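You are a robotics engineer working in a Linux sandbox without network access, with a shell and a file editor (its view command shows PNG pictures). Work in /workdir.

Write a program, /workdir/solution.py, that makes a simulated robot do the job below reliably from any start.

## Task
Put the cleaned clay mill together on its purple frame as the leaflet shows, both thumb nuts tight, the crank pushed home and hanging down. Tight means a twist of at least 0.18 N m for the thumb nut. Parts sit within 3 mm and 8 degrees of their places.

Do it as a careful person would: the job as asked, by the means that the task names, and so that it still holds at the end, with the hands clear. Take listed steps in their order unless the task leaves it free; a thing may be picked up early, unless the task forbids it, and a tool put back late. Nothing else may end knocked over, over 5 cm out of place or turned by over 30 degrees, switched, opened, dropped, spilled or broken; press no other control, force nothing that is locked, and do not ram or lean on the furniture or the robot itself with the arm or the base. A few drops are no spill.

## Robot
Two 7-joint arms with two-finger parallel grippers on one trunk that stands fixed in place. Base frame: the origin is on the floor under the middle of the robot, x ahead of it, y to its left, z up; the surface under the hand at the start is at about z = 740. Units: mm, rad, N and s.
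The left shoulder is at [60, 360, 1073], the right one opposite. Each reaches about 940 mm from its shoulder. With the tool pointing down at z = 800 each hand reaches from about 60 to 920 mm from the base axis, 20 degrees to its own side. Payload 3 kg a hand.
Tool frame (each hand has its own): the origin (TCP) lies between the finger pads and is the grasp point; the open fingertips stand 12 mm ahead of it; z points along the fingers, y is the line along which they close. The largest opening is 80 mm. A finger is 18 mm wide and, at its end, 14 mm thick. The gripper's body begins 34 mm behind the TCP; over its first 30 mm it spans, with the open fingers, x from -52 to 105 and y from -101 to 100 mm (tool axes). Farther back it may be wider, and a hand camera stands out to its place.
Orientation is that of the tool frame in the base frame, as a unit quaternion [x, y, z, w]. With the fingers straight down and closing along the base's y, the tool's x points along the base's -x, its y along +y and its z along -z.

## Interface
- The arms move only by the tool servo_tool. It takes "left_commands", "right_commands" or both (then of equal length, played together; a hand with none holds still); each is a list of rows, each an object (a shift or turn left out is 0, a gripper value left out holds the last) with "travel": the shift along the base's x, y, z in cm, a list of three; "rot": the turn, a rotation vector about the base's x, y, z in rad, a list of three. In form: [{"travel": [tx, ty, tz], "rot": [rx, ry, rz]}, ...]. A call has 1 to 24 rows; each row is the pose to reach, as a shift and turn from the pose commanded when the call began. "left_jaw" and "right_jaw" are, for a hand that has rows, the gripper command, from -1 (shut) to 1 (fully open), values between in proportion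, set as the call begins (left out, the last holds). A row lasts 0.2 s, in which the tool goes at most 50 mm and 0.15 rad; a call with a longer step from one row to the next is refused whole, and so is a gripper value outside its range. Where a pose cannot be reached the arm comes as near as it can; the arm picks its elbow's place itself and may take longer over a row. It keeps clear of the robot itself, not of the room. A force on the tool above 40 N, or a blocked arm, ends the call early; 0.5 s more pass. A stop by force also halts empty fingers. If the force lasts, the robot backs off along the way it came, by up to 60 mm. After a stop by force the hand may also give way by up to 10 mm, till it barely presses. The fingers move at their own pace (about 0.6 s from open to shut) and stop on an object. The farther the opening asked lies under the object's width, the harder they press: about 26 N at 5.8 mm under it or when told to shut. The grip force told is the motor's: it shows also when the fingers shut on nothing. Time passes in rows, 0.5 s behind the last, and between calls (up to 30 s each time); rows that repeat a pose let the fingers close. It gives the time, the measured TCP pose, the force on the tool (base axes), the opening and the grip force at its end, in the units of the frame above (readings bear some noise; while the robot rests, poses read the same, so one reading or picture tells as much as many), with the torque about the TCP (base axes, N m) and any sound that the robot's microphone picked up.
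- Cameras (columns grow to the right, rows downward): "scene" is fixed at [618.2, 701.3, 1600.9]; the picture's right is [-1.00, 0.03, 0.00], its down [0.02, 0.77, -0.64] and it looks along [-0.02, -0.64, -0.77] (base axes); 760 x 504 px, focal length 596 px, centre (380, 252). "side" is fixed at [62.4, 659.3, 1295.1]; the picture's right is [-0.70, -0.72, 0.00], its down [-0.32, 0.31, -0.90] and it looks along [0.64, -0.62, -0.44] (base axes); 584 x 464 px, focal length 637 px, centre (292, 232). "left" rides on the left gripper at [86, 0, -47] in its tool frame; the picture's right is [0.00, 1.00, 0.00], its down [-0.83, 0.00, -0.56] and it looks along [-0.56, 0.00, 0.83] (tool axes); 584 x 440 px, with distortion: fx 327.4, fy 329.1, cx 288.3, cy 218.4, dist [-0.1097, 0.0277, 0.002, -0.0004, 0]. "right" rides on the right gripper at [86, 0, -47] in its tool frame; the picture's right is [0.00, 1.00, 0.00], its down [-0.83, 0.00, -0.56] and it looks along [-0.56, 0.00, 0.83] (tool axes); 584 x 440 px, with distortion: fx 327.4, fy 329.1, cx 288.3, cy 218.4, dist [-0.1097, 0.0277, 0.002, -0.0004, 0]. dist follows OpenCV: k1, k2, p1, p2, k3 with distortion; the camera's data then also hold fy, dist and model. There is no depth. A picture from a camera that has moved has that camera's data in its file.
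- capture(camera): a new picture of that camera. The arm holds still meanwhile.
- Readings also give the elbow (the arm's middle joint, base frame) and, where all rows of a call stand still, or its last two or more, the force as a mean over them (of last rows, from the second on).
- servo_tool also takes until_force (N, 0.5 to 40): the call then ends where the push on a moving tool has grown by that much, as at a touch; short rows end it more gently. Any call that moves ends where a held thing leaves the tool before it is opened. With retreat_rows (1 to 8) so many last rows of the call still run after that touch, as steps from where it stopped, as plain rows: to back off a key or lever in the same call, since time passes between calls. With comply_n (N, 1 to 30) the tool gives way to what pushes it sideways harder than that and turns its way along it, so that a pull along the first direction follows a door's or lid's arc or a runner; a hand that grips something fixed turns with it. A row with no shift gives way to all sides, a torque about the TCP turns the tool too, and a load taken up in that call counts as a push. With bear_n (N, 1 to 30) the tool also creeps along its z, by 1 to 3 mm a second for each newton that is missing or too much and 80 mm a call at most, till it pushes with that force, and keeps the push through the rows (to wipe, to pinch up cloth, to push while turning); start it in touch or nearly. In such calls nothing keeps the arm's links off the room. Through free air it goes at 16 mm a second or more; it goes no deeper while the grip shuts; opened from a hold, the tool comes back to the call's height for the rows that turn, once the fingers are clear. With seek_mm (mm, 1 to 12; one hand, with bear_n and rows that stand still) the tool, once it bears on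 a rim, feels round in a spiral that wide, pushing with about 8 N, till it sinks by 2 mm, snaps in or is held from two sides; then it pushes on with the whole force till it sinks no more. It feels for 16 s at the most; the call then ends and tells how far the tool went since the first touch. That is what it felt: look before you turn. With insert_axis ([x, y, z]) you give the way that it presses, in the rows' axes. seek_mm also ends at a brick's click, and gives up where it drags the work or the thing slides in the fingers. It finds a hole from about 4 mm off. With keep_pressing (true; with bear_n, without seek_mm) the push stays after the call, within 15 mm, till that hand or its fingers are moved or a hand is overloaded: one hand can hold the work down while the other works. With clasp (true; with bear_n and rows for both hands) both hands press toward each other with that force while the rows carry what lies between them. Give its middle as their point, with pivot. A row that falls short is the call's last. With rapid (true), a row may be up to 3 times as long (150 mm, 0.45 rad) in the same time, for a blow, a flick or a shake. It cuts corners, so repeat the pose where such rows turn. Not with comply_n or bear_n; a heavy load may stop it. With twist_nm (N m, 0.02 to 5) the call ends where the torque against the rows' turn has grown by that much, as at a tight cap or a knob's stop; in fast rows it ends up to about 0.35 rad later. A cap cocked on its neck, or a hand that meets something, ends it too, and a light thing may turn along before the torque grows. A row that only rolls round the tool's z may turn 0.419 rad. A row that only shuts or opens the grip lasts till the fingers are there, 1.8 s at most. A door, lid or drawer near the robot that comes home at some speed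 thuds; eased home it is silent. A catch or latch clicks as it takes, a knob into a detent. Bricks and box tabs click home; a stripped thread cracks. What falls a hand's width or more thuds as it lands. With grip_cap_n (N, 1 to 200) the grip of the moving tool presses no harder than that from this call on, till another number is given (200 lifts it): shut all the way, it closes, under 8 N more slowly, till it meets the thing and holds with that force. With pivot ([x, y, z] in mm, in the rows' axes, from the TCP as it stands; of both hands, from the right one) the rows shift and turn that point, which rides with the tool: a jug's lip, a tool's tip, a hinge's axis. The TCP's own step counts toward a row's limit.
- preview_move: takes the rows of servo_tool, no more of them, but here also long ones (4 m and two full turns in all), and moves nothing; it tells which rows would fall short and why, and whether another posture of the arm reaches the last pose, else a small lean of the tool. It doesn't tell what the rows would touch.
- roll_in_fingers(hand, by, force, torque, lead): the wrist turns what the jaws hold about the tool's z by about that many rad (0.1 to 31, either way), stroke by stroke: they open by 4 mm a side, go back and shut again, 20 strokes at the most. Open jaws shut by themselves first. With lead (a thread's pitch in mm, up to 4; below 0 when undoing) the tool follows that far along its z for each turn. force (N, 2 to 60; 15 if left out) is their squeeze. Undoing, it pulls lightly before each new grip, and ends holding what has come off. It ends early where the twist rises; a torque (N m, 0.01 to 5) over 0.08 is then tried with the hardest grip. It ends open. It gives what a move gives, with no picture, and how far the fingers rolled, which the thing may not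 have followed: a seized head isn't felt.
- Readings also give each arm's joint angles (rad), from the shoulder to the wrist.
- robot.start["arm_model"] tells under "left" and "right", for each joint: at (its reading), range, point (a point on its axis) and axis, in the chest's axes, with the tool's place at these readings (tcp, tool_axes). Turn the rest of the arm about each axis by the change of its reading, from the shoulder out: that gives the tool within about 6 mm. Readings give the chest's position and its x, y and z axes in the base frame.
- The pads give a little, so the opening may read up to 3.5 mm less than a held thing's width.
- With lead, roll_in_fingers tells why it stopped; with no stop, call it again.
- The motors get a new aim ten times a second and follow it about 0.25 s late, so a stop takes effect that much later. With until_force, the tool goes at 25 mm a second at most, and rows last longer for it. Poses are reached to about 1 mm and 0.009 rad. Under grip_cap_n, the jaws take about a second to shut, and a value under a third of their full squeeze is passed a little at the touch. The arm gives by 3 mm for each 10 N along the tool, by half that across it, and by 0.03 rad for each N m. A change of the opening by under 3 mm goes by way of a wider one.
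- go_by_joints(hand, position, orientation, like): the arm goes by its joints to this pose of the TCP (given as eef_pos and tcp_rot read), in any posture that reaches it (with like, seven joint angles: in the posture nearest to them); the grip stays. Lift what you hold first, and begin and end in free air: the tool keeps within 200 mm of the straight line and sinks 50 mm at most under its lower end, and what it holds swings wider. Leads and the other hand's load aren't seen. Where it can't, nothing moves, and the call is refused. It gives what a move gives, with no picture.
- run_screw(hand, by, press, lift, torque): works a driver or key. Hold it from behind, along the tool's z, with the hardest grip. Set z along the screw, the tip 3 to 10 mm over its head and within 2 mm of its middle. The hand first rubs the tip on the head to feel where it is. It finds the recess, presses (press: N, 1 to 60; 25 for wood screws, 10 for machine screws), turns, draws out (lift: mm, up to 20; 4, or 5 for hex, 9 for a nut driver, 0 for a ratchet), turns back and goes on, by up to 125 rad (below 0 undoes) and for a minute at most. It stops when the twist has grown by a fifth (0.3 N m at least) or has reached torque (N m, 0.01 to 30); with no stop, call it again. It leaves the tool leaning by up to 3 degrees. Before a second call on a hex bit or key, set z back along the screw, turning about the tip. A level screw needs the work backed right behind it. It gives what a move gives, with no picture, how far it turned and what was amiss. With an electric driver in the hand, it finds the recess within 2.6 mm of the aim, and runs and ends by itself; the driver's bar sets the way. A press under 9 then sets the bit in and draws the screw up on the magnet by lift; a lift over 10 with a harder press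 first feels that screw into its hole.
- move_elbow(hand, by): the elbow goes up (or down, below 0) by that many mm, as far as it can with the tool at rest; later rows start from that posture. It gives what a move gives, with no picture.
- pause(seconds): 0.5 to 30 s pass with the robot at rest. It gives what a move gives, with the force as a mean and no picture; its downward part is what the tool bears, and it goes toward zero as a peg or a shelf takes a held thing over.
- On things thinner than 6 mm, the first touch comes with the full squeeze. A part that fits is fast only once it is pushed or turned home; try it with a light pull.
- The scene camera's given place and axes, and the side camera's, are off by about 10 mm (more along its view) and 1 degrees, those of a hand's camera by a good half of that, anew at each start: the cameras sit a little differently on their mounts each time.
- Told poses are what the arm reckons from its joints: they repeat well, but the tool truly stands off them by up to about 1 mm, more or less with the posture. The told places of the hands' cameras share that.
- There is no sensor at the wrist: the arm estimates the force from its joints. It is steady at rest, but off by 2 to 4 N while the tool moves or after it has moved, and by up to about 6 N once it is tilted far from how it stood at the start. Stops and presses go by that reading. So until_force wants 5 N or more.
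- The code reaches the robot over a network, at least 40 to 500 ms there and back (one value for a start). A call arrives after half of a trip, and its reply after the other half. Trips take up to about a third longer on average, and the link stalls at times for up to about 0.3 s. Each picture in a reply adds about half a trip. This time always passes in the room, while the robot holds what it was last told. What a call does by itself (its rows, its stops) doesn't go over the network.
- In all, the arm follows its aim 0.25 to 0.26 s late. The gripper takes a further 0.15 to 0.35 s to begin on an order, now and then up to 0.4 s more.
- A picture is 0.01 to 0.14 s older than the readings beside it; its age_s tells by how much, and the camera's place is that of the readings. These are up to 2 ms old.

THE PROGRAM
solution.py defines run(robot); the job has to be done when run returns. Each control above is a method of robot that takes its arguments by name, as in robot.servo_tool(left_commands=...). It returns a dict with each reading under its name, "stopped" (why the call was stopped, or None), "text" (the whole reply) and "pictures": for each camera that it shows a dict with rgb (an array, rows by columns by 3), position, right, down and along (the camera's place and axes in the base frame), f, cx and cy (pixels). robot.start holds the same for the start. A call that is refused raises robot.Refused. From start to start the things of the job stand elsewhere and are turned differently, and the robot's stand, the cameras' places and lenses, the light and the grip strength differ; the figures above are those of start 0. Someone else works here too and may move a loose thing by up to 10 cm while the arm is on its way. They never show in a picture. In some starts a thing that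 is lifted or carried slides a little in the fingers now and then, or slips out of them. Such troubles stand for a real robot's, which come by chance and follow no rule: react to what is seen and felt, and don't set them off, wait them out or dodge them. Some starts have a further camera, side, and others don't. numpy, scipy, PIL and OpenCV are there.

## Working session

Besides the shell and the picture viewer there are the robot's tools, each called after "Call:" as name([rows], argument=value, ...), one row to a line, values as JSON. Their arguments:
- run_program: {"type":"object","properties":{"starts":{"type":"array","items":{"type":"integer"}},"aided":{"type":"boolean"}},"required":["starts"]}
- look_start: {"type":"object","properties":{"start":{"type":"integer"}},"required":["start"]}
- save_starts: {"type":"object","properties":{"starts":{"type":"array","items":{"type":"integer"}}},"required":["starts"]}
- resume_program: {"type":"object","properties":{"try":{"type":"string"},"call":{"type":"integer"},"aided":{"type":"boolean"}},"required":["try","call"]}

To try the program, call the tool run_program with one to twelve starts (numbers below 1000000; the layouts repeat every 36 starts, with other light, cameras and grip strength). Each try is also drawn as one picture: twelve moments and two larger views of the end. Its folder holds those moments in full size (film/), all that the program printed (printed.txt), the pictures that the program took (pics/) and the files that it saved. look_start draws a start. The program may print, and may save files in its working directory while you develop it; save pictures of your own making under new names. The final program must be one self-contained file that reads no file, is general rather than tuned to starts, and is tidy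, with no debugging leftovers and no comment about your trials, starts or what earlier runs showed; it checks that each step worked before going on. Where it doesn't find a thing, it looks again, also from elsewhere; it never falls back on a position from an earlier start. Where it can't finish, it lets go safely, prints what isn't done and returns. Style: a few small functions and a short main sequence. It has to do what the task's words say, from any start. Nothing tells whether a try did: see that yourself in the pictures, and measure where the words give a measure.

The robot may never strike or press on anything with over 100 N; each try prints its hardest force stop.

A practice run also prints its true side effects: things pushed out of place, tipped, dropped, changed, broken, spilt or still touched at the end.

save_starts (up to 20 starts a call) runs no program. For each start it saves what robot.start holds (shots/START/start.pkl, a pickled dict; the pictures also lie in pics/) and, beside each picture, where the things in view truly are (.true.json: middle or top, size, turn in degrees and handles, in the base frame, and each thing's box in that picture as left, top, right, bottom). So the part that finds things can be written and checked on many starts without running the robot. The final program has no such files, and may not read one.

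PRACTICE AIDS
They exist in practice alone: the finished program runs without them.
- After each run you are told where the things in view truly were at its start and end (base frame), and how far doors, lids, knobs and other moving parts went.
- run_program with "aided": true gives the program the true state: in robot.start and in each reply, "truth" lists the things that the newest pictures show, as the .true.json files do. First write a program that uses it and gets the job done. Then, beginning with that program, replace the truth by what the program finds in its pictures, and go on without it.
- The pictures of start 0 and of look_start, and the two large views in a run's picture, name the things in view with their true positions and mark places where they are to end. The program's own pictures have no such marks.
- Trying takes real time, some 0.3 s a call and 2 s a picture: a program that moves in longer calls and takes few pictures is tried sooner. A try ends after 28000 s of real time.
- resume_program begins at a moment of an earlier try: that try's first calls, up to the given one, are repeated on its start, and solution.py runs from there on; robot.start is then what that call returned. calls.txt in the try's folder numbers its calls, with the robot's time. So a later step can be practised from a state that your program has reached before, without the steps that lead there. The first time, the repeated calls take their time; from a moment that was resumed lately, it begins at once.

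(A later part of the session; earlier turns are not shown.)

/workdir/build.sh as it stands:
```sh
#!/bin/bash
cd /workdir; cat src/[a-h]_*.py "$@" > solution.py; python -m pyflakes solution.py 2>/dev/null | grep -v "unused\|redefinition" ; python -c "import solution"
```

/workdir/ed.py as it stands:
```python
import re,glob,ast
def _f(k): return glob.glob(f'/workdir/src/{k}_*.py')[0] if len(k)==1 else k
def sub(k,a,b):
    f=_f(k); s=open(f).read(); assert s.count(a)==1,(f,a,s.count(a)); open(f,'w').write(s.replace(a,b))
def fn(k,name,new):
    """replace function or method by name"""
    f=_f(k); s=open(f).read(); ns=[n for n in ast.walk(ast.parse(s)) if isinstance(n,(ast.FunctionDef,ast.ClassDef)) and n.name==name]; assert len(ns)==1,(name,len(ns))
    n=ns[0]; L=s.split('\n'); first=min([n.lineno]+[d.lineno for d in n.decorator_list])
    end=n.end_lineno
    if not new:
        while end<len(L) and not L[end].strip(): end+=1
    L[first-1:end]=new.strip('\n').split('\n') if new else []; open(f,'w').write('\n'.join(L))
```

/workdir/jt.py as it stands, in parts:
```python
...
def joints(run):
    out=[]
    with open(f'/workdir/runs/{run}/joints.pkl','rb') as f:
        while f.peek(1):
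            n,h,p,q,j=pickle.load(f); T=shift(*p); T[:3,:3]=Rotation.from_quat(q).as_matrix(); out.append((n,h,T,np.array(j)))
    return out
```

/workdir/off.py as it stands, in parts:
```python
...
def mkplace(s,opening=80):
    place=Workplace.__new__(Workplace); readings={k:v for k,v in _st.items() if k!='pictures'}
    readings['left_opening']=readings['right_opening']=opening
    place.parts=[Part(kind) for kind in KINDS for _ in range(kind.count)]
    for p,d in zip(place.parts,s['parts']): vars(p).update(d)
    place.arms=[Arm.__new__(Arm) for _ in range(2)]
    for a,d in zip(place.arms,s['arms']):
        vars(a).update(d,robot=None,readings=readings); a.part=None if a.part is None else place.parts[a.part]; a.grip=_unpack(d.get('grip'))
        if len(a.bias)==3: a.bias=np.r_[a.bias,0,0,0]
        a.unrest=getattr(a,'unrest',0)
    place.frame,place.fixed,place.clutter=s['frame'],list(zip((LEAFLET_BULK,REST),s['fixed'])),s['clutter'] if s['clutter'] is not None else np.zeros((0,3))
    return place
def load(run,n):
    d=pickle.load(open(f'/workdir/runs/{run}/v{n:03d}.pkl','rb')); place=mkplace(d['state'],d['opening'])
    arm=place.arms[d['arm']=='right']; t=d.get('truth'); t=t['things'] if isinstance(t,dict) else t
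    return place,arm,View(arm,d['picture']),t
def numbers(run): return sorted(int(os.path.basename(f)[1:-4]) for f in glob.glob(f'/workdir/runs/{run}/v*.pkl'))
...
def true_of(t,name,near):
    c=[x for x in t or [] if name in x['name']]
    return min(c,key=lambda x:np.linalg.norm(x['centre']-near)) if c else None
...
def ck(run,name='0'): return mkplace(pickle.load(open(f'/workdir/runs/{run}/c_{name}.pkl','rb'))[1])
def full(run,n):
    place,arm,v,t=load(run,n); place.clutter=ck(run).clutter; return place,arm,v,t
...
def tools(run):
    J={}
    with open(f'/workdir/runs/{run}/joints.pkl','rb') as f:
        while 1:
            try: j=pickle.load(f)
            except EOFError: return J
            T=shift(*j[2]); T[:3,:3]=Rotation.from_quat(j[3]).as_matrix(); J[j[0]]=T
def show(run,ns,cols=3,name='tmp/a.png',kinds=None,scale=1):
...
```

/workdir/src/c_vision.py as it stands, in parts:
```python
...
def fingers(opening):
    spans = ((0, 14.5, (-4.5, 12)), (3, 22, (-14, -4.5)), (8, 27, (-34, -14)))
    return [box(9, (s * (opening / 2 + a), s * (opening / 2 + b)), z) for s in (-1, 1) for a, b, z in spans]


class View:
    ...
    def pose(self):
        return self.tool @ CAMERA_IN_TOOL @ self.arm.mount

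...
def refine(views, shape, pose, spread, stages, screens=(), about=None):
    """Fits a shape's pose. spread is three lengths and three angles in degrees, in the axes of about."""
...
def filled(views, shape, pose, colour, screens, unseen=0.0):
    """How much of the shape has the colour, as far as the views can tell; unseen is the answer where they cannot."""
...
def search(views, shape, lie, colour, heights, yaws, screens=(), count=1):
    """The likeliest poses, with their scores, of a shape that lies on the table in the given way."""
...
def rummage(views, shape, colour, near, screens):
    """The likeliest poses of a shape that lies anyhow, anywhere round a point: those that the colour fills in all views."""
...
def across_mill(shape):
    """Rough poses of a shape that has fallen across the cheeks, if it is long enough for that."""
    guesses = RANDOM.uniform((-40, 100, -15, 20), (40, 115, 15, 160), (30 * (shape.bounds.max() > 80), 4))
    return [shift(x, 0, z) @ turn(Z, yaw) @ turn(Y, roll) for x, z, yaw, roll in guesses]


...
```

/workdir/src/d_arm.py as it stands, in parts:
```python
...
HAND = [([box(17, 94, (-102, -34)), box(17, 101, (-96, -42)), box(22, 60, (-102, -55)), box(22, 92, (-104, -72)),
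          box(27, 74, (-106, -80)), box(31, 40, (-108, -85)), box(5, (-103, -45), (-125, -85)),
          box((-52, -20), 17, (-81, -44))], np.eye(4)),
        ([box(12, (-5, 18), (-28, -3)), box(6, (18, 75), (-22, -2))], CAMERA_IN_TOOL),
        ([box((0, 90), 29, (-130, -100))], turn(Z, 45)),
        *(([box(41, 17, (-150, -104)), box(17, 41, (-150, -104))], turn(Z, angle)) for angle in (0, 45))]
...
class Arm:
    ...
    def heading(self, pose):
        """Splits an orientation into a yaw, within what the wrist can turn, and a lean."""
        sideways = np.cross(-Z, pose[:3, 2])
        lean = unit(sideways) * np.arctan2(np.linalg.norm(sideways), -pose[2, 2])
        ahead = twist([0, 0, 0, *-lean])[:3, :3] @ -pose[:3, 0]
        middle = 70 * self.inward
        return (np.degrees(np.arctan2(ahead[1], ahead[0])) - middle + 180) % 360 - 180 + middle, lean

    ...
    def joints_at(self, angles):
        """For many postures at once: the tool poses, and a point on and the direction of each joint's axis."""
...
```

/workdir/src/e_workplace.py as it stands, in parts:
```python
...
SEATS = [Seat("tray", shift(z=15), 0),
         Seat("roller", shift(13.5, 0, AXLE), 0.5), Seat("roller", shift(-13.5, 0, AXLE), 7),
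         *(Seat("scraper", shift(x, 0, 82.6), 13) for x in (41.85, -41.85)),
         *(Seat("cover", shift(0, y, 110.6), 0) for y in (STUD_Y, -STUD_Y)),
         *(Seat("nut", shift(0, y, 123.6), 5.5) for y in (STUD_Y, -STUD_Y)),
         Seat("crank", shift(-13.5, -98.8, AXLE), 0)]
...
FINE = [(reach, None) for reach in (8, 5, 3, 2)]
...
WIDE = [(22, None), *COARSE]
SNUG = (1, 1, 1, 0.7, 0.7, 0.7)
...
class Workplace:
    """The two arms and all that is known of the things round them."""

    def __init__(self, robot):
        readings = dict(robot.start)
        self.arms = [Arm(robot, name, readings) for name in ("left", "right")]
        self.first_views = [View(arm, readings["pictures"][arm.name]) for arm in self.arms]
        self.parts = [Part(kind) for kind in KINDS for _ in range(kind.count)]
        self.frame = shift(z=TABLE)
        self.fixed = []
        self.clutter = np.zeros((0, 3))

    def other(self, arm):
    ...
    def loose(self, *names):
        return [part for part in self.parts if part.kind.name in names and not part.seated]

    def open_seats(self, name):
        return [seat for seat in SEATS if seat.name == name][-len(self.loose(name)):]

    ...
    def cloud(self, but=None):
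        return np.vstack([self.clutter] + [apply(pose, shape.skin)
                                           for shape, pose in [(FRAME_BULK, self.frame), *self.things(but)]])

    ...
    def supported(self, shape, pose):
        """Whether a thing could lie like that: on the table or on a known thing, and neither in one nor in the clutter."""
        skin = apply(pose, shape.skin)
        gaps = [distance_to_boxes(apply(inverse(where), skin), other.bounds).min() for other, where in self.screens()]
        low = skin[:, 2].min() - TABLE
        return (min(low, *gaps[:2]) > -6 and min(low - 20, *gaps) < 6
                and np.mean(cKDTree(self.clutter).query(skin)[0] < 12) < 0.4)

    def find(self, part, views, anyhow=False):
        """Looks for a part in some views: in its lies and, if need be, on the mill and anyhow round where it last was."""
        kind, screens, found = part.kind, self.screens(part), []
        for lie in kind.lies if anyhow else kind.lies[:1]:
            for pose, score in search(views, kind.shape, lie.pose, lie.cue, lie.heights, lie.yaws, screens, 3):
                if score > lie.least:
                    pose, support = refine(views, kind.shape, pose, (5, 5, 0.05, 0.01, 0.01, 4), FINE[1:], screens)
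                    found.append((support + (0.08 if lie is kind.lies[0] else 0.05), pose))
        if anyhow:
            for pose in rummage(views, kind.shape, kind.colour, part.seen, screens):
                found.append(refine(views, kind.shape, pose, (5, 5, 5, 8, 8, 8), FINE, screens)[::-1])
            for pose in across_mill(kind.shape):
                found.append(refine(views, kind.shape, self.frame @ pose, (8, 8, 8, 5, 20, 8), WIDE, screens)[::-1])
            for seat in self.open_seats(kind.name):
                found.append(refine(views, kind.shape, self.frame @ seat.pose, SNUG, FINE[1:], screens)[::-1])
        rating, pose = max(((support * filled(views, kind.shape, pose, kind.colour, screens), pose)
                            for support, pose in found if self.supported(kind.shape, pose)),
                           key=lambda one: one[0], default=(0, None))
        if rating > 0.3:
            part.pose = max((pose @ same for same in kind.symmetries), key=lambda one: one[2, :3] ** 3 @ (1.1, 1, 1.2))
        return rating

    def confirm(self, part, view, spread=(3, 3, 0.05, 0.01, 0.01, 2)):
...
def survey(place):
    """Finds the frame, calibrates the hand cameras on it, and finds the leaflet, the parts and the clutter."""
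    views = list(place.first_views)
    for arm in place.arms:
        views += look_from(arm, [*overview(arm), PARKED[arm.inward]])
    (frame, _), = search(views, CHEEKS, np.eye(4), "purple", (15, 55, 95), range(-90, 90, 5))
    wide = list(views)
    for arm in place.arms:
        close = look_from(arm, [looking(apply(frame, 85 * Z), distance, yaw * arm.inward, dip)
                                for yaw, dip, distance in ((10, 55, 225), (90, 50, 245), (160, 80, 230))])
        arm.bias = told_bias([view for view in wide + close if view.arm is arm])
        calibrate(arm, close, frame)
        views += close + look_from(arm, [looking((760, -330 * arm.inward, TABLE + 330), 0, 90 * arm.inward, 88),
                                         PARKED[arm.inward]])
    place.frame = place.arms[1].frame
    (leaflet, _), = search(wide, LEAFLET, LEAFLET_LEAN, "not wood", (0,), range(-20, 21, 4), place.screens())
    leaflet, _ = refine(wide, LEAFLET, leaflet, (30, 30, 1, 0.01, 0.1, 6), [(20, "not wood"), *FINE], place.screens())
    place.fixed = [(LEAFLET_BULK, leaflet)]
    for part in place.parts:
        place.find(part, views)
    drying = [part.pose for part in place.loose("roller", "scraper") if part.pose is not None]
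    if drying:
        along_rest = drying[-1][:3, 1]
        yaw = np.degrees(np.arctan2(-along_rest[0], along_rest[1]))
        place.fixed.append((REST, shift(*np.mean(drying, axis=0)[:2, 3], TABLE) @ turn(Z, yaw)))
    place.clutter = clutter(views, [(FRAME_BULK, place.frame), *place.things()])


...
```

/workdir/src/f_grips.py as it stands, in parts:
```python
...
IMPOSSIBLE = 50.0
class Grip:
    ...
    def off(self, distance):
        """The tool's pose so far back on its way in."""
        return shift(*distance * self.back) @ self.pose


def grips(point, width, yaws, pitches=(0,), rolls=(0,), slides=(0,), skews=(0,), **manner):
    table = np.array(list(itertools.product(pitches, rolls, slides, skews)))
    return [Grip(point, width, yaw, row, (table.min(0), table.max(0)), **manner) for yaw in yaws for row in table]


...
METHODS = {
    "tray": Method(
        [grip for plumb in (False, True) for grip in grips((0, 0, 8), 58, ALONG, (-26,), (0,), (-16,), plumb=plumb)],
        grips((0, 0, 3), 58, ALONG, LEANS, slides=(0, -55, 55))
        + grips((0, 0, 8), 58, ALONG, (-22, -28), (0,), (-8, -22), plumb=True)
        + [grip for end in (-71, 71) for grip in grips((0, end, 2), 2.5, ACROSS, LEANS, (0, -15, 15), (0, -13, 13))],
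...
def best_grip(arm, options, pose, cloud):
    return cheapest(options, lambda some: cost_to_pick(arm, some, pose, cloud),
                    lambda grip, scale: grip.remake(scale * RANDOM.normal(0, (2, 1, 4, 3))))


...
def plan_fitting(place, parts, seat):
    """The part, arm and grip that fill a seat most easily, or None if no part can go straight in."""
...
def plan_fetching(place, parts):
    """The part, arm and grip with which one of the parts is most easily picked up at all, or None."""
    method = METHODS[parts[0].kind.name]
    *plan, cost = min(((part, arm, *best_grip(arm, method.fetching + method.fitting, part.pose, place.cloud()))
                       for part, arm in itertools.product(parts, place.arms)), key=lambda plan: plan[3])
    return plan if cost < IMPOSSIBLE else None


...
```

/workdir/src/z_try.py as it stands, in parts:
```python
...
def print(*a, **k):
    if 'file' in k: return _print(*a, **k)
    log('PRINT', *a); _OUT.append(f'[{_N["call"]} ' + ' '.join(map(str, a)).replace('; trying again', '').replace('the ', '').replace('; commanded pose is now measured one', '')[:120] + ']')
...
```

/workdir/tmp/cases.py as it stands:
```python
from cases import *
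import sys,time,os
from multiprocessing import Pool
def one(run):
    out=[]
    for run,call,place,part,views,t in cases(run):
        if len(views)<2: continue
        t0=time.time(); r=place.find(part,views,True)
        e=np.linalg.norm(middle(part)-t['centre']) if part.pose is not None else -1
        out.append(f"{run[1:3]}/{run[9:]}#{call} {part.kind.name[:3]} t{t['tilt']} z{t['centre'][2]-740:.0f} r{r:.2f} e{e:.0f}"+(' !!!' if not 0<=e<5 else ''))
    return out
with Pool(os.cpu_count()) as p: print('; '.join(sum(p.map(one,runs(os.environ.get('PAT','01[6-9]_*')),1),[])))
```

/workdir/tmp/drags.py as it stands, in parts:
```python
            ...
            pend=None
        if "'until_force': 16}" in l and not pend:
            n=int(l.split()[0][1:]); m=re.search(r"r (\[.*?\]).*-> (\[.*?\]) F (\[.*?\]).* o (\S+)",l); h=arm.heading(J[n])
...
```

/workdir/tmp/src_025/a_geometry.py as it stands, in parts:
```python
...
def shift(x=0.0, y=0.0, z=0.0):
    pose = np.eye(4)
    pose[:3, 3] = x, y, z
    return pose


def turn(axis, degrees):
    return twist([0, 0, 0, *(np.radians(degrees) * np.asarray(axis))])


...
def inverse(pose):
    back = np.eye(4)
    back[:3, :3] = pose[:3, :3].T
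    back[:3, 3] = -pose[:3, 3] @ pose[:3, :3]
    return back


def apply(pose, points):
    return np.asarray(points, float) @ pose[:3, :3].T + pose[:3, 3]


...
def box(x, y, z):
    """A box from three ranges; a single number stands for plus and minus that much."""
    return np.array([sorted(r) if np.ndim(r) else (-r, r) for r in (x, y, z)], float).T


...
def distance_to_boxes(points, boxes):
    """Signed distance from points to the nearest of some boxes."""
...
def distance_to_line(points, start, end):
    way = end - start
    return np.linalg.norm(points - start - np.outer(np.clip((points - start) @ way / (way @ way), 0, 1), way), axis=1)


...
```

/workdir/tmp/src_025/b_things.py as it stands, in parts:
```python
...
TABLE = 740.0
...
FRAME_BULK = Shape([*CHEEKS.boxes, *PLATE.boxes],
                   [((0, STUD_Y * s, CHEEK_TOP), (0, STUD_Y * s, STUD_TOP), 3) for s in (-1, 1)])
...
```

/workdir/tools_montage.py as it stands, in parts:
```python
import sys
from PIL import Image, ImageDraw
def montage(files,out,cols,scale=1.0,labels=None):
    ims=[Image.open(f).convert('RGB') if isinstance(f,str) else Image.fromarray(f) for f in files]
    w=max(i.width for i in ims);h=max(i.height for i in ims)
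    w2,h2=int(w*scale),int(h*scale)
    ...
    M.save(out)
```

```bash
cd /workdir && for a in "018_start7 68" "018_start35 69" "025_start199 37" "025_start215 37" "026_start238 591"; do set -- $a; grep "^#$(($2-1)) \|^#$2 \|^#$(($2+1)) " runs/$1/log.txt | sed "s/'stopped': 'stopped in row/STOP/; s/'until_force'/uf/" | cut -c1-150; echo; done; grep "^#3[5-8] " runs/026_start226/log.txt | cut -c1-140
```

```text
#67 t185 l 2r [ 3.9 -1.5 -9.2]  -> [827.6, 18.7, 801.5] F [0.2, -0.6, 0.1] M [0.43, 0.23, 0.01] o 59.0 0.1 
#68 t188 l 11r [ 16.7  -8.1 -41.1] {uf: 8.0} -> [844.2, 10.0, 759.8] F [1.4, -0.5, 1.8] M [0.21, 0.4, 0.21] o 59.0 0.0 
#69 t191 l 5r [0. 0. 0.] {'left_jaw': -1.0} -> [844.9, 9.7, 762.8] F [-0.5, -0.6, 4.4] M [0.35, 0.26, 0.14] o 0.0 33.3 

#68 t175 r 2r [-0.2  0.8 -9.8]  -> [781.3, -30.9, 803.4] F [0.3, 0.3, 0.8] M [0.25, 0.27, 0.12] o 38.5 0.0 
#69 t178 r 11r [ -0.8   6.1 -44.6] {uf: 8.0} -> [780.3, -25.2, 758.0] F [0.5, 0.5, 0.5] M [0.16, 0.12, -0.02] o 38.5 0.1 
#70 t180 r 5r [0. 0. 0.] {'right_jaw': -1.0} -> [780.5, -25.3, 758.5] F [0.8, -0.1, 1.2] M [0.17, 0.04, -0.01] o 25.5 35.7 

#36 t101 l 2r [ 2.8  1.1 -9.8]  -> [792.2, 45.4, 804.3] F [0.8, 0.7, 0.5] M [-0.05, 0.1, 0.0] o 38.4 0.1 
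#37 t104 l 11r [  6.7   6.2 -44.2] {uf: 8.0} -> [798.9, 51.4, 759.5] F [-1.1, 1.4, 1.4] M [-0.1, -0.08, 0.03] o 38.4 0.2 
#38 t107 l 5r [0. 0. 0.] {'left_jaw': -1.0} -> [798.9, 51.5, 759.5] F [-1.1, 1.7, 0.9] M [-0.07, -0.06, -0.02] o 27.6 35.9 

#36 t92 r 2r [  0.8   0.9 -10.1]  -> [775.6, -26.5, 800.0] F [0.9, -1.1, -0.7] M [0.03, 0.14, 0.02] o 38.1 0.0 
#37 t95 r 10r [  4.7   1.5 -44.7] {uf: 8.0} -> [780.2, -24.7, 755.1] F [0.5, -0.5, 0.3] M [0.1, 0.08, -0.03] o 38.1 0.0 
#38 t97 r 5r [0. 0. 0.] {'right_jaw': -1.0} -> [780.7, -25.7, 755.4] F [0.4, 0.4, -0.9] M [0.05, 0.11, 0.02] o 26.8 25.9 

#590 t1906 l 21r [  4.5  11.8 -55.6] {uf: 8.0} -> [813.0, 246.4, 761.7] F [-0.8, 1.3, 5.3] M [-0.16, -0.05, -0.02] o 21.4 0.1 
#591 t1910 l 16r [-18.1 -67.6  -0.4] {uf: 16} -> [795.5, 179.8, 761.6] F [0.6, 1.7, 4.7] M [-0.18, 0.04, -0.1] o 21.3 0.1 
#592 t1912 l 6r [ -4.5 -11.7  53.6]  -> [789.8, 167.6, 813.2] F [-0.1, 0.8, 1.1] M [-0.07, -0.09, -0.09] o 21.6 0.0 

#35 t93 r 2r [  1.1   1.2 -10. ]  -> [824.6, -268.0, 808.4] F [-0.3, -1.7, -0.5] M [0.02, 0.01, -0.02] o 69.0 0.1 
#36 t95 r 11r [ -0.1   0.1 -45. ] {'until_force': 8.0} -> [824.4, -267.7, 775.1] F [-0.4, -1.6, -0.7] M [0.15, -0.37, -0.01] o 69.0 0.0 {'st
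#37 t97 r 6r [ -0.1   0.1 -11.7] {'until_force': 10.0} -> [824.7, -268.2, 772.8] F [1.3, -1.6, -0.1] M [0.16, 0.0, -0.09] o 69.0 0.0 {'stopp
#38 t99 r 5r [0. 0. 0.] {'right_jaw': 0.73} -> [824.7, -267.7, 773.1] F [2.7, -0.6, 1.8] M [0.24, 0.19, -0.47] o 69.0 0.0 
```

```bash
cd /workdir && cat > tmp/x.py <<'E'
from off import *
R='026_start226'; J=tools(R)
place,arm,v,t=full(R,34); cloud=place.cloud()
with open(f'runs/{R}/joints.pkl','rb') as f:
    while 1:
        try: j=pickle.load(f)
        except EOFError: break
        if j[0] in (36,37,54,55,72,89,106,123):
            T=J[j[0]]; ang=np.array([j[4]]); _,joints,axes=arm.joints_at(ang)
            elbow, wrist, across = joints[0, 3], joints[0, 5], axes[0, 5]
            forearm = [wrist + 28 * across, wrist - 75 * across, (wrist + elbow) / 2 - 20 * across, elbow]
            links = [(*apply(T, [-160 * Z, -235 * Z]), 52), *zip(forearm, forearm[1:], (63, 63, 80))]
            print(j[0],T[2,3],np.round(j[4],2).tolist(),[round(distance_to_line(cloud,a,b).min()-r) for a,b,r in links],[round(distance_to_boxes(apply(inverse(T@p),cloud),b).min(),1) for b,p in HAND])
p=apply(inverse(J[37]),apply(place.frame,FRAME_BULK.skin)); b=[box((-52, -20), 17, (-81, -44))]; d=distance_to_boxes(p,b); print(d.min(),p[d.argmin()])
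print(place.frame[:3,3],arm.frame[:3,3])
E
python - < tmp/x.py | sed 's/np.float64//g'
```

```text
36 775.1 [0.06, 0.97, 0.05, 1.53, -0.28, 0.19, -2.85] [52, 45, 104, 207] [(-0.3), (85.0), (71.5), (36.3), (36.3)]
37 772.8 [0.06, 0.98, 0.05, 1.52, -0.28, 0.2, -2.84] [51, 44, 102, 205] [(0.3), (85.2), (71.6), (35.5), (35.5)]
54 777.7 [-0.02, 0.98, 0.13, 1.51, -0.59, 0.24, -2.62] [50, 58, 118, 214] [(-0.0), (82.6), (69.3), (33.3), (33.3)]
55 775.1 [-0.04, 0.99, 0.16, 1.5, -0.58, 0.26, -2.64] [49, 57, 116, 212] [(0.5), (83.3), (69.8), (33.3), (33.3)]
72 775.2 [-0.03, 0.98, 0.14, 1.5, -0.56, 0.24, -2.64] [49, 55, 115, 212] [(0.4), (82.5), (69.1), (32.6), (32.6)]
89 776.0 [-0.01, 0.98, 0.12, 1.51, -0.53, 0.24, -2.66] [50, 55, 114, 212] [(0.1), (83.2), (69.8), (33.8), (33.8)]
106 776.3 [0.0, 0.98, 0.11, 1.51, -0.51, 0.24, -2.68] [49, 53, 115, 211] [(0.4), (82.3), (69.0), (32.5), (32.5)]
123 776.1 [0.0, 0.98, 0.1, 1.51, -0.5, 0.24, -2.69] [49, 53, 114, 211] [(0.2), (82.6), (69.3), (33.0), (33.0)]
56.11655834848622 [-50.  -73.1 -46. ]
[705.1 -98.9 740.2] [705.1 -98.9 740.2]
```

```bash
cd /workdir && cat > tmp/e.py <<'E'
from ed import *
sub('d','box(27, 74, (-106, -80)), box(31, 40, (-108, -85))','box(25, 80, (-104, -80)), box(31, 31, (-108, -85))')
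sub('/workdir/off.py',"a.unrest=getattr(a,'unrest',0)","a.unrest=getattr(a,'unrest',0); a.balked=getattr(a,'balked',[])")
E
python - < tmp/e.py && ./build.sh && cat > tmp/x.py <<'E'
from off import *
import time
place=ck('026_start226')
p=plan_fitting(place,place.loose('tray'),SEATS[0]); print(p and (p[1].name,p[1].heading(p[0].pose@p[2].pose)))
p=plan_fetching(place,place.loose('tray')); print(p and (p[1].name,p[1].heading(p[0].pose@p[2].pose),p[2].width))
R='026_start232'
for ns in ((209,211,213,215),(226,228,230,232,235,237,240,242)):
    views=[load(R,n)[2] for n in ns]; place,arm,v,t=full(R,ns[-1]); part=[p for p in place.loose('scraper') if p.pose is None][0]
    t0=time.time(); print(place.find(part,views,True),part.pose[:3,3],time.time()-t0)
    p=plan_fetching(place,[part]); print(p and (p[1].name,p[1].heading(p[0].pose@p[2].pose),p[2].width))
show(None,[('026_start232',240),('026_start232',242),('026_start220',127)])
E
python - < tmp/x.py
```

```text
None
('right', (np.float64(2.223078959467159), array([ 0.,  0., -0.])), 58)
0.7851483833005577 [708.3 -97.2 847.5] 16.96618103981018
('right', (np.float64(94.74346632783272), array([ 0., -0.,  0.])), 45)
0.7456334864615285 [710.3 -97.1 847.4] 23.335779905319214
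('right', (np.float64(95.80219729251962), array([ 0., -0.,  0.])), 45)
```

View /workdir/tmp/a.png

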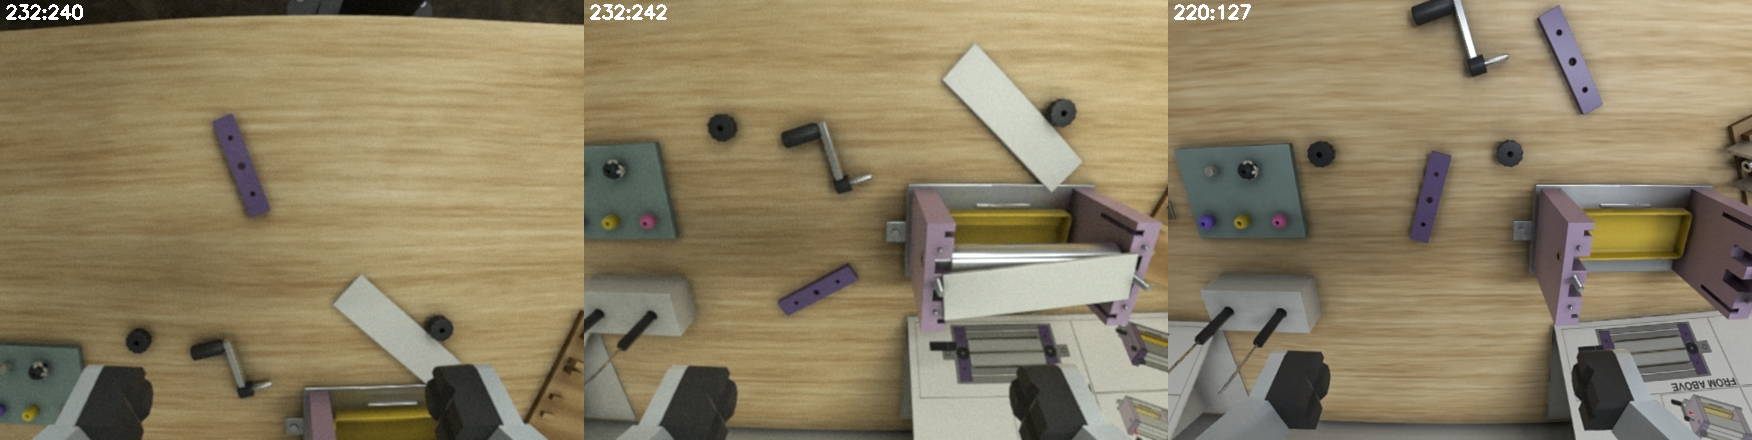

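```bash
cd /workdir && cat > tmp/e.py <<'E'
from ed import *
sub('e','''        self.fixed = []
''','''        self.fixed, self.background = [], ([], [])
''')
sub('e','''    """The two arms and all that is known of the things round them."""''',
'''    """The two arms and all that is known of the things round them.

    background holds the first views and the things known in them: whatever else they show is not a part.
    """''')
fn('e','find','''
    def find(self, part, views, anyhow=False):
        """Looks for a part in some views: in its lies and, if need be, on the mill and anyhow round where it last was."""
        kind, screens, guesses = part.kind, self.screens(part), []
        for lie in kind.lies if anyhow else kind.lies[:1]:
            guesses += [(0.08 if lie is kind.lies[0] else 0.05, pose, (5, 5, 0.05, 0.01, 0.01, 4), FINE[1:])
                        for pose, score in search(views, kind.shape, *lie[:4], screens, 3) if score > lie.least]
        if anyhow:
            guesses += [(0, pose, (5, 5, 5, 8, 8, 8), FINE)
                        for pose in rummage(views, kind.shape, kind.colour, part.seen, screens)]
            guesses += [(0, self.frame @ pose, (8, 8, 8, 5, 20, 8), WIDE) for pose in across_mill(kind.shape)]
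            guesses += [(0, self.frame @ seat.pose, SNUG, FINE[1:]) for seat in self.open_seats(kind.name)]
        best, (first_views, known) = 0.3, self.background
        for bonus, *guess in guesses:
            pose, support = refine(views, kind.shape, *guess, screens)
            rating = (support + bonus) * filled(views, kind.shape, pose, kind.colour, screens)
            if (rating > best and self.supported(kind.shape, pose)
                    and filled(first_views, kind.shape, pose, kind.colour, known) < 0.5):
                part.pose = max((pose @ same for same in kind.symmetries), key=lambda one: one[2, :3] ** 3 @ (1.1, 1, 1.2))
                best = rating
        return best
''')
sub('e','''    drying = [''','''    if all(part.pose is not None for part in place.parts):
        place.background = wide, place.screens()
    drying = [''')
fn('f','plan_fetching','''
def upright_grips(part):
    """Grips from above on a part that lies at an odd angle, across whatever of it then comes between the fingers."""
    level, options = shift(*-part.pose[:3, 3]) @ part.pose, []
    for yaw, height in itertools.product(range(0, 360, 15), (1, 6, 11)) if abs(level[2, :3]).max() < 0.98 else ():
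        x, y, z = apply(turn(Z, -yaw) @ level, part.kind.shape.skin).T
        across = y[(abs(x) < 9) & (z > height - 8)]
        if len(across) and np.ptp(across) < 50 and z.max() > height:
            options += grips(apply(turn(Z, yaw), (0, (across.min() + across.max()) / 2, height)), np.ptp(across), (yaw,),
                             (0, -20), axes=inverse(level), extra=3 + height / 4 + np.ptp(across) / 5)
    return options


def plan_fetching(place, parts):
    """The part, arm and grip with which one of the parts is most easily picked up at all, or None."""
    method, cloud = METHODS[parts[0].kind.name], place.cloud()
    *plan, cost = min(((part, arm, *best_grip(arm, method.fetching + method.fitting + upright_grips(part), part.pose, cloud))
                       for part, arm in itertools.product(parts, place.arms)), key=lambda plan: plan[3])
    return plan if cost < IMPOSSIBLE else None
''')
E
python - < tmp/e.py && ./build.sh && cat cases.py && cat > tmp/x.py <<'E'
from off import *
import time
for R,ns,k in (('026_start217',(510,512,514,516),'nut'),('026_start217',(524,526,529,531),'nut'),('026_start217',(538,540,542,544),'nut'),('026_start220',(360,363,366,369),'scraper'),('026_start220',(110,112,114,116,120,122,125,127),'roller')):
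    views=[load(R,n)[2] for n in ns]; place,arm,v,t=full(R,ns[-1]); part=[p for p in place.loose(k) if p.pose is None][0]
    p0=ck(R); wide=[]
    for n in numbers(R)[:6]:
        w=load(R,n)[2]; w.arm=p0.arms[w.arm.name=='right']; wide.append(w)
    place.background=wide,p0.screens()
    t0=time.time(); r=place.find(part,views,True)
    if part.pose is None: print('none'); continue
    x=true_of(t,k,part.pose[:3,3]); print(r,part.pose[:3,3],np.degrees(np.arccos(part.pose[2,2])),x['centre'],x['tilt'],time.time()-t0)
    p=plan_fetching(place,[part]); print(p and (p[1].name,p[1].heading(p[0].pose@p[2].pose),p[2].width,p[2].cost,(p[0].pose@p[2].pose)[:3,3]))
E
python - < tmp/x.py
```

```text
"""all locate events so far: cases() -> (run, call, place, part, views, truth thing)"""
from off import *
import re
def cases(pat='01[6-9]_*',kinds=None):
    for run in [r for p in pat.split(',') for r in runs(p)]:
        last=None; seen=[]
        for l in open(f'/workdir/runs/{run}/log.txt'):
            m=re.match(r'===== lost(\d+)',l)
            if m: last=int(m[1])
            m=re.match(r'FIND (\w+) \[(.*?)\]',l)
            if m and last:
                ns=[int(x) for x in m[2].split(',')]; call,last=last,None
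                if kinds and m[1] not in kinds: continue
                place=ck(run,f'lost{call}'); L=[load(run,n) for n in ns if n>call]
                part=[p for p in place.loose(m[1]) if p.pose is None][0]
                T=[t for x in L for t in x[3] or [] if m[1] in t['name']]
                mid=lambda p:apply(p.pose,(p.kind.shape.bounds[:,0].min(0)+p.kind.shape.bounds[:,1].max(0))/2)
                T=[t for t in T if all(p.pose is None or p.kind is not part.kind or np.linalg.norm(mid(p)-t['centre'])>8 for p in place.parts)]
                if not T or any(np.allclose(T[0]['centre'],s,atol=3) for s in seen): continue
                seen.append(T[0]['centre']); yield run,call,place,part,[x[2] for x in L],T[0]
def middle(part): return apply(part.pose,(part.kind.shape.bounds[:,0].min(0)+part.kind.shape.bounds[:,1].max(0))/2)
0.6544802878786389 [736.2  55.6 845.4] 101.1043363799437 [737.0, 55.0, 846.0] 103 3.992666482925415
None
0.5005304557386575 [741.2  55.  843.9] 79.58384521211966 [737.0, 56.0, 845.0] 94 3.7165677547454834
None
0.34958968442856864 [734.7  58.8 845.2] 50.13527683179783 [737.0, 60.0, 843.0] 90 4.720069169998169
('right', (np.float64(-90.35461849821459), array([ 0.7,  0.1, -0. ])), 27, np.float64(0.5505541650634205), array([734.5,  49.9, 853.5]))
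0.833635206962715 [644.4 133.8 758.6] 67.83870092678376 [645.0, 134.0, 759.0] 68 15.093900442123413
('left', (np.float64(-75.00000000000003), array([-0., -0.,  0.])), np.float64(19.292244198900136), np.float64(9.608448839780028), array([632.8, 130.7, 773.2]))
none
```

```bash
cd /workdir && cat > tmp/e.py <<'E'
from ed import *
fn('f','upright_grips','''
def upright_grips(part):
    """Grips from above on a part that does not lie flat on the table, across whatever of it comes between the fingers."""
    level, options = shift(*-part.pose[:3, 3]) @ part.pose, []
    if abs(level[2, :3]).max() > 0.98 and part.pose[2, 3] < TABLE + 35:
        return []
    for yaw, height in itertools.product(range(0, 360, 15), (1, 6, 10)):
        x, y, z = apply(turn(Z, -yaw) @ level, part.kind.shape.skin).T
        across = y[(abs(x) < 9) & (z > height - 8)]
        if len(across) and np.ptp(across) < 50 and z.max() > height:
            options += grips(apply(turn(Z, yaw), (0, (across.min() + across.max()) / 2, height)), np.ptp(across), (yaw,),
                             (0, -20), axes=inverse(level), extra=3 + height / 2 + np.ptp(y) / 5)
    return options
''')
E
python - < tmp/e.py && ./build.sh && python - < tmp/x.py | sed 's/np.float64//g'; time PAT='02[0-6]*' python - < tmp/cases.py | tr ';' '\n' | grep -c . ;
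```

```text
0.6544802878786389 [736.2  55.6 845.4] 101.1043363799437 [737.0, 55.0, 846.0] 103 3.629242420196533
('left', ((-90.00000000000003), array([ 0.2, -0. ,  0. ])), (18.585919037417746), (10.180166154937087), array([737.2,  54.9, 856.5]))
0.5005304557386575 [741.2  55.  843.9] 79.58384521211966 [737.0, 56.0, 845.0] 94 4.182481050491333
('left', ((-90.0), array([ 0.3, -0. ,  0. ])), (15.290343111984223), (10.2161636382011), array([742.7,  54.1, 855.4]))
0.34958968442856864 [734.7  58.8 845.2] 50.13527683179783 [737.0, 60.0, 843.0] 90 4.11683464050293
('right', ((-90.3530772119961), array([ 0.7,  0.1, -0. ])), 27, (0.5513132625877413), array([734.5,  49.9, 853.5]))
0.833635206962715 [644.4 133.8 758.6] 67.83870092678376 [645.0, 134.0, 759.0] 68 12.289283990859985
('left', ((105.0), array([-0.3, -0.1,  0. ])), (31.365946124136734), (15.557675732641927), array([638.3, 133.5, 770.6]))
none
0multiprocessing.pool.RemoteTraceback: 
"""
Traceback (most recent call last):
  File "<stdin>", line 8, in one
  File "/workdir/solution.py", line 935, in find
    best, (first_views, known) = 0.3, self.background
                                      ^^^^^^^^^^^^^^^
AttributeError: 'Workplace' object has no attribute 'background'
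"""

The above exception was the direct cause of the following exception:

Traceback (most recent call last):
  File "<stdin>", line 12, in <module>
AttributeError: 'Workplace' object has no attribute 'background'

real	0m42.267s
user	1m18.848s
sys	0m2.745s
```

```bash
cd /workdir && ls && wc -l src/*.py && cat build.sh && grep -n "def mkplace" -A22 off.py && grep -n "def restore" -A30 src/y_debug.py
```

```text
build.sh
cases.py
ed.py
jt.py
lg.sh
lib0.py
log.txt
mz.py
off.py
pics
replay.py
runs
shots
show.py
solution.py
src
start0
t1.py
t10.py
t2.py
t3.py
t4.py
t5.py
t6.py
t7.py
t8.py
t9.py
tmp
tools_montage.py
truth.py
v0.py
  199 src/a_geometry.py
   51 src/b_things.py
  300 src/c_vision.py
  218 src/d_arm.py
  282 src/e_workplace.py
  206 src/f_grips.py
  196 src/g_handling.py
  217 src/h_steps.py
   80 src/y_debug.py
   31 src/z_drop.py
   21 src/z_survey_test.py
   37 src/z_try.py
   52 src/z_try012.py
 1890 total
#!/bin/bash
cd /workdir; cat src/[a-h]_*.py "$@" > solution.py; python -m pyflakes solution.py 2>/dev/null | grep -v "unused\|redefinition" ; python -c "import solution"
11:def mkplace(s,opening=80):
12-    place=Workplace.__new__(Workplace); readings={k:v for k,v in _st.items() if k!='pictures'}
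13-    readings['left_opening']=readings['right_opening']=opening
14-    place.parts=[Part(kind) for kind in KINDS for _ in range(kind.count)]
15-    for p,d in zip(place.parts,s['parts']): vars(p).update(d)
16-    place.arms=[Arm.__new__(Arm) for _ in range(2)]
17-    for a,d in zip(place.arms,s['arms']):
18-        vars(a).update(d,robot=None,readings=readings); a.part=None if a.part is None else place.parts[a.part]; a.grip=_unpack(d.get('grip'))
19-        if len(a.bias)==3: a.bias=np.r_[a.bias,0,0,0]
20-        a.unrest=getattr(a,'unrest',0); a.balked=getattr(a,'balked',[])
21-    place.frame,place.fixed,place.clutter=s['frame'],list(zip((LEAFLET_BULK,REST),s['fixed'])),s['clutter'] if s['clutter'] is not None else np.zeros((0,3))
22-    return place
23-def load(run,n):
24-    d=pickle.load(open(f'/workdir/runs/{run}/v{n:03d}.pkl','rb')); place=mkplace(d['state'],d['opening'])
25-    arm=place.arms[d['arm']=='right']; t=d.get('truth'); t=t['things'] if isinstance(t,dict) else t
26-    return place,arm,View(arm,d['picture']),t
27-def numbers(run): return sorted(int(os.path.basename(f)[1:-4]) for f in glob.glob(f'/workdir/runs/{run}/v*.pkl'))
28-def runs(pat): return sorted((os.path.basename(d) for d in glob.glob('/workdir/runs/'+pat)),key=lambda r:(r[:3],int(r.split('start')[1])))
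29-def true_of(t,name,near):
30-    c=[x for x in t or [] if name in x['name']]
31-    return min(c,key=lambda x:np.linalg.norm(x['centre']-near)) if c else None
32-def draw(view,shape,pose,col=(255,0,0),im=None):
33-    im=view.rgb.copy() if im is None else im
70:def restore(robot, file):
71-    _N['call'], s = pickle.load(open(file, 'rb'))
72-    place = Workplace.__new__(Workplace); readings = dict(robot.start)
73-    place.parts = [Part(kind) for kind in KINDS for _ in range(kind.count)]
74-    for p, d in zip(place.parts, s['parts']): vars(p).update(d)
75-    place.arms = [Arm.__new__(Arm) for _ in range(2)]
76-    for a, d in zip(place.arms, s['arms']):
77-        vars(a).update(d, robot=robot, readings=readings); a.part = None if a.part is None else place.parts[a.part]; a.grip = _unpack(a.grip)
78-    place.frame, place.fixed, place.clutter = s['frame'], list(zip((LEAFLET_BULK, REST), s['fixed'])), s['clutter']
79-    _N['place'] = place
80-    return place
```

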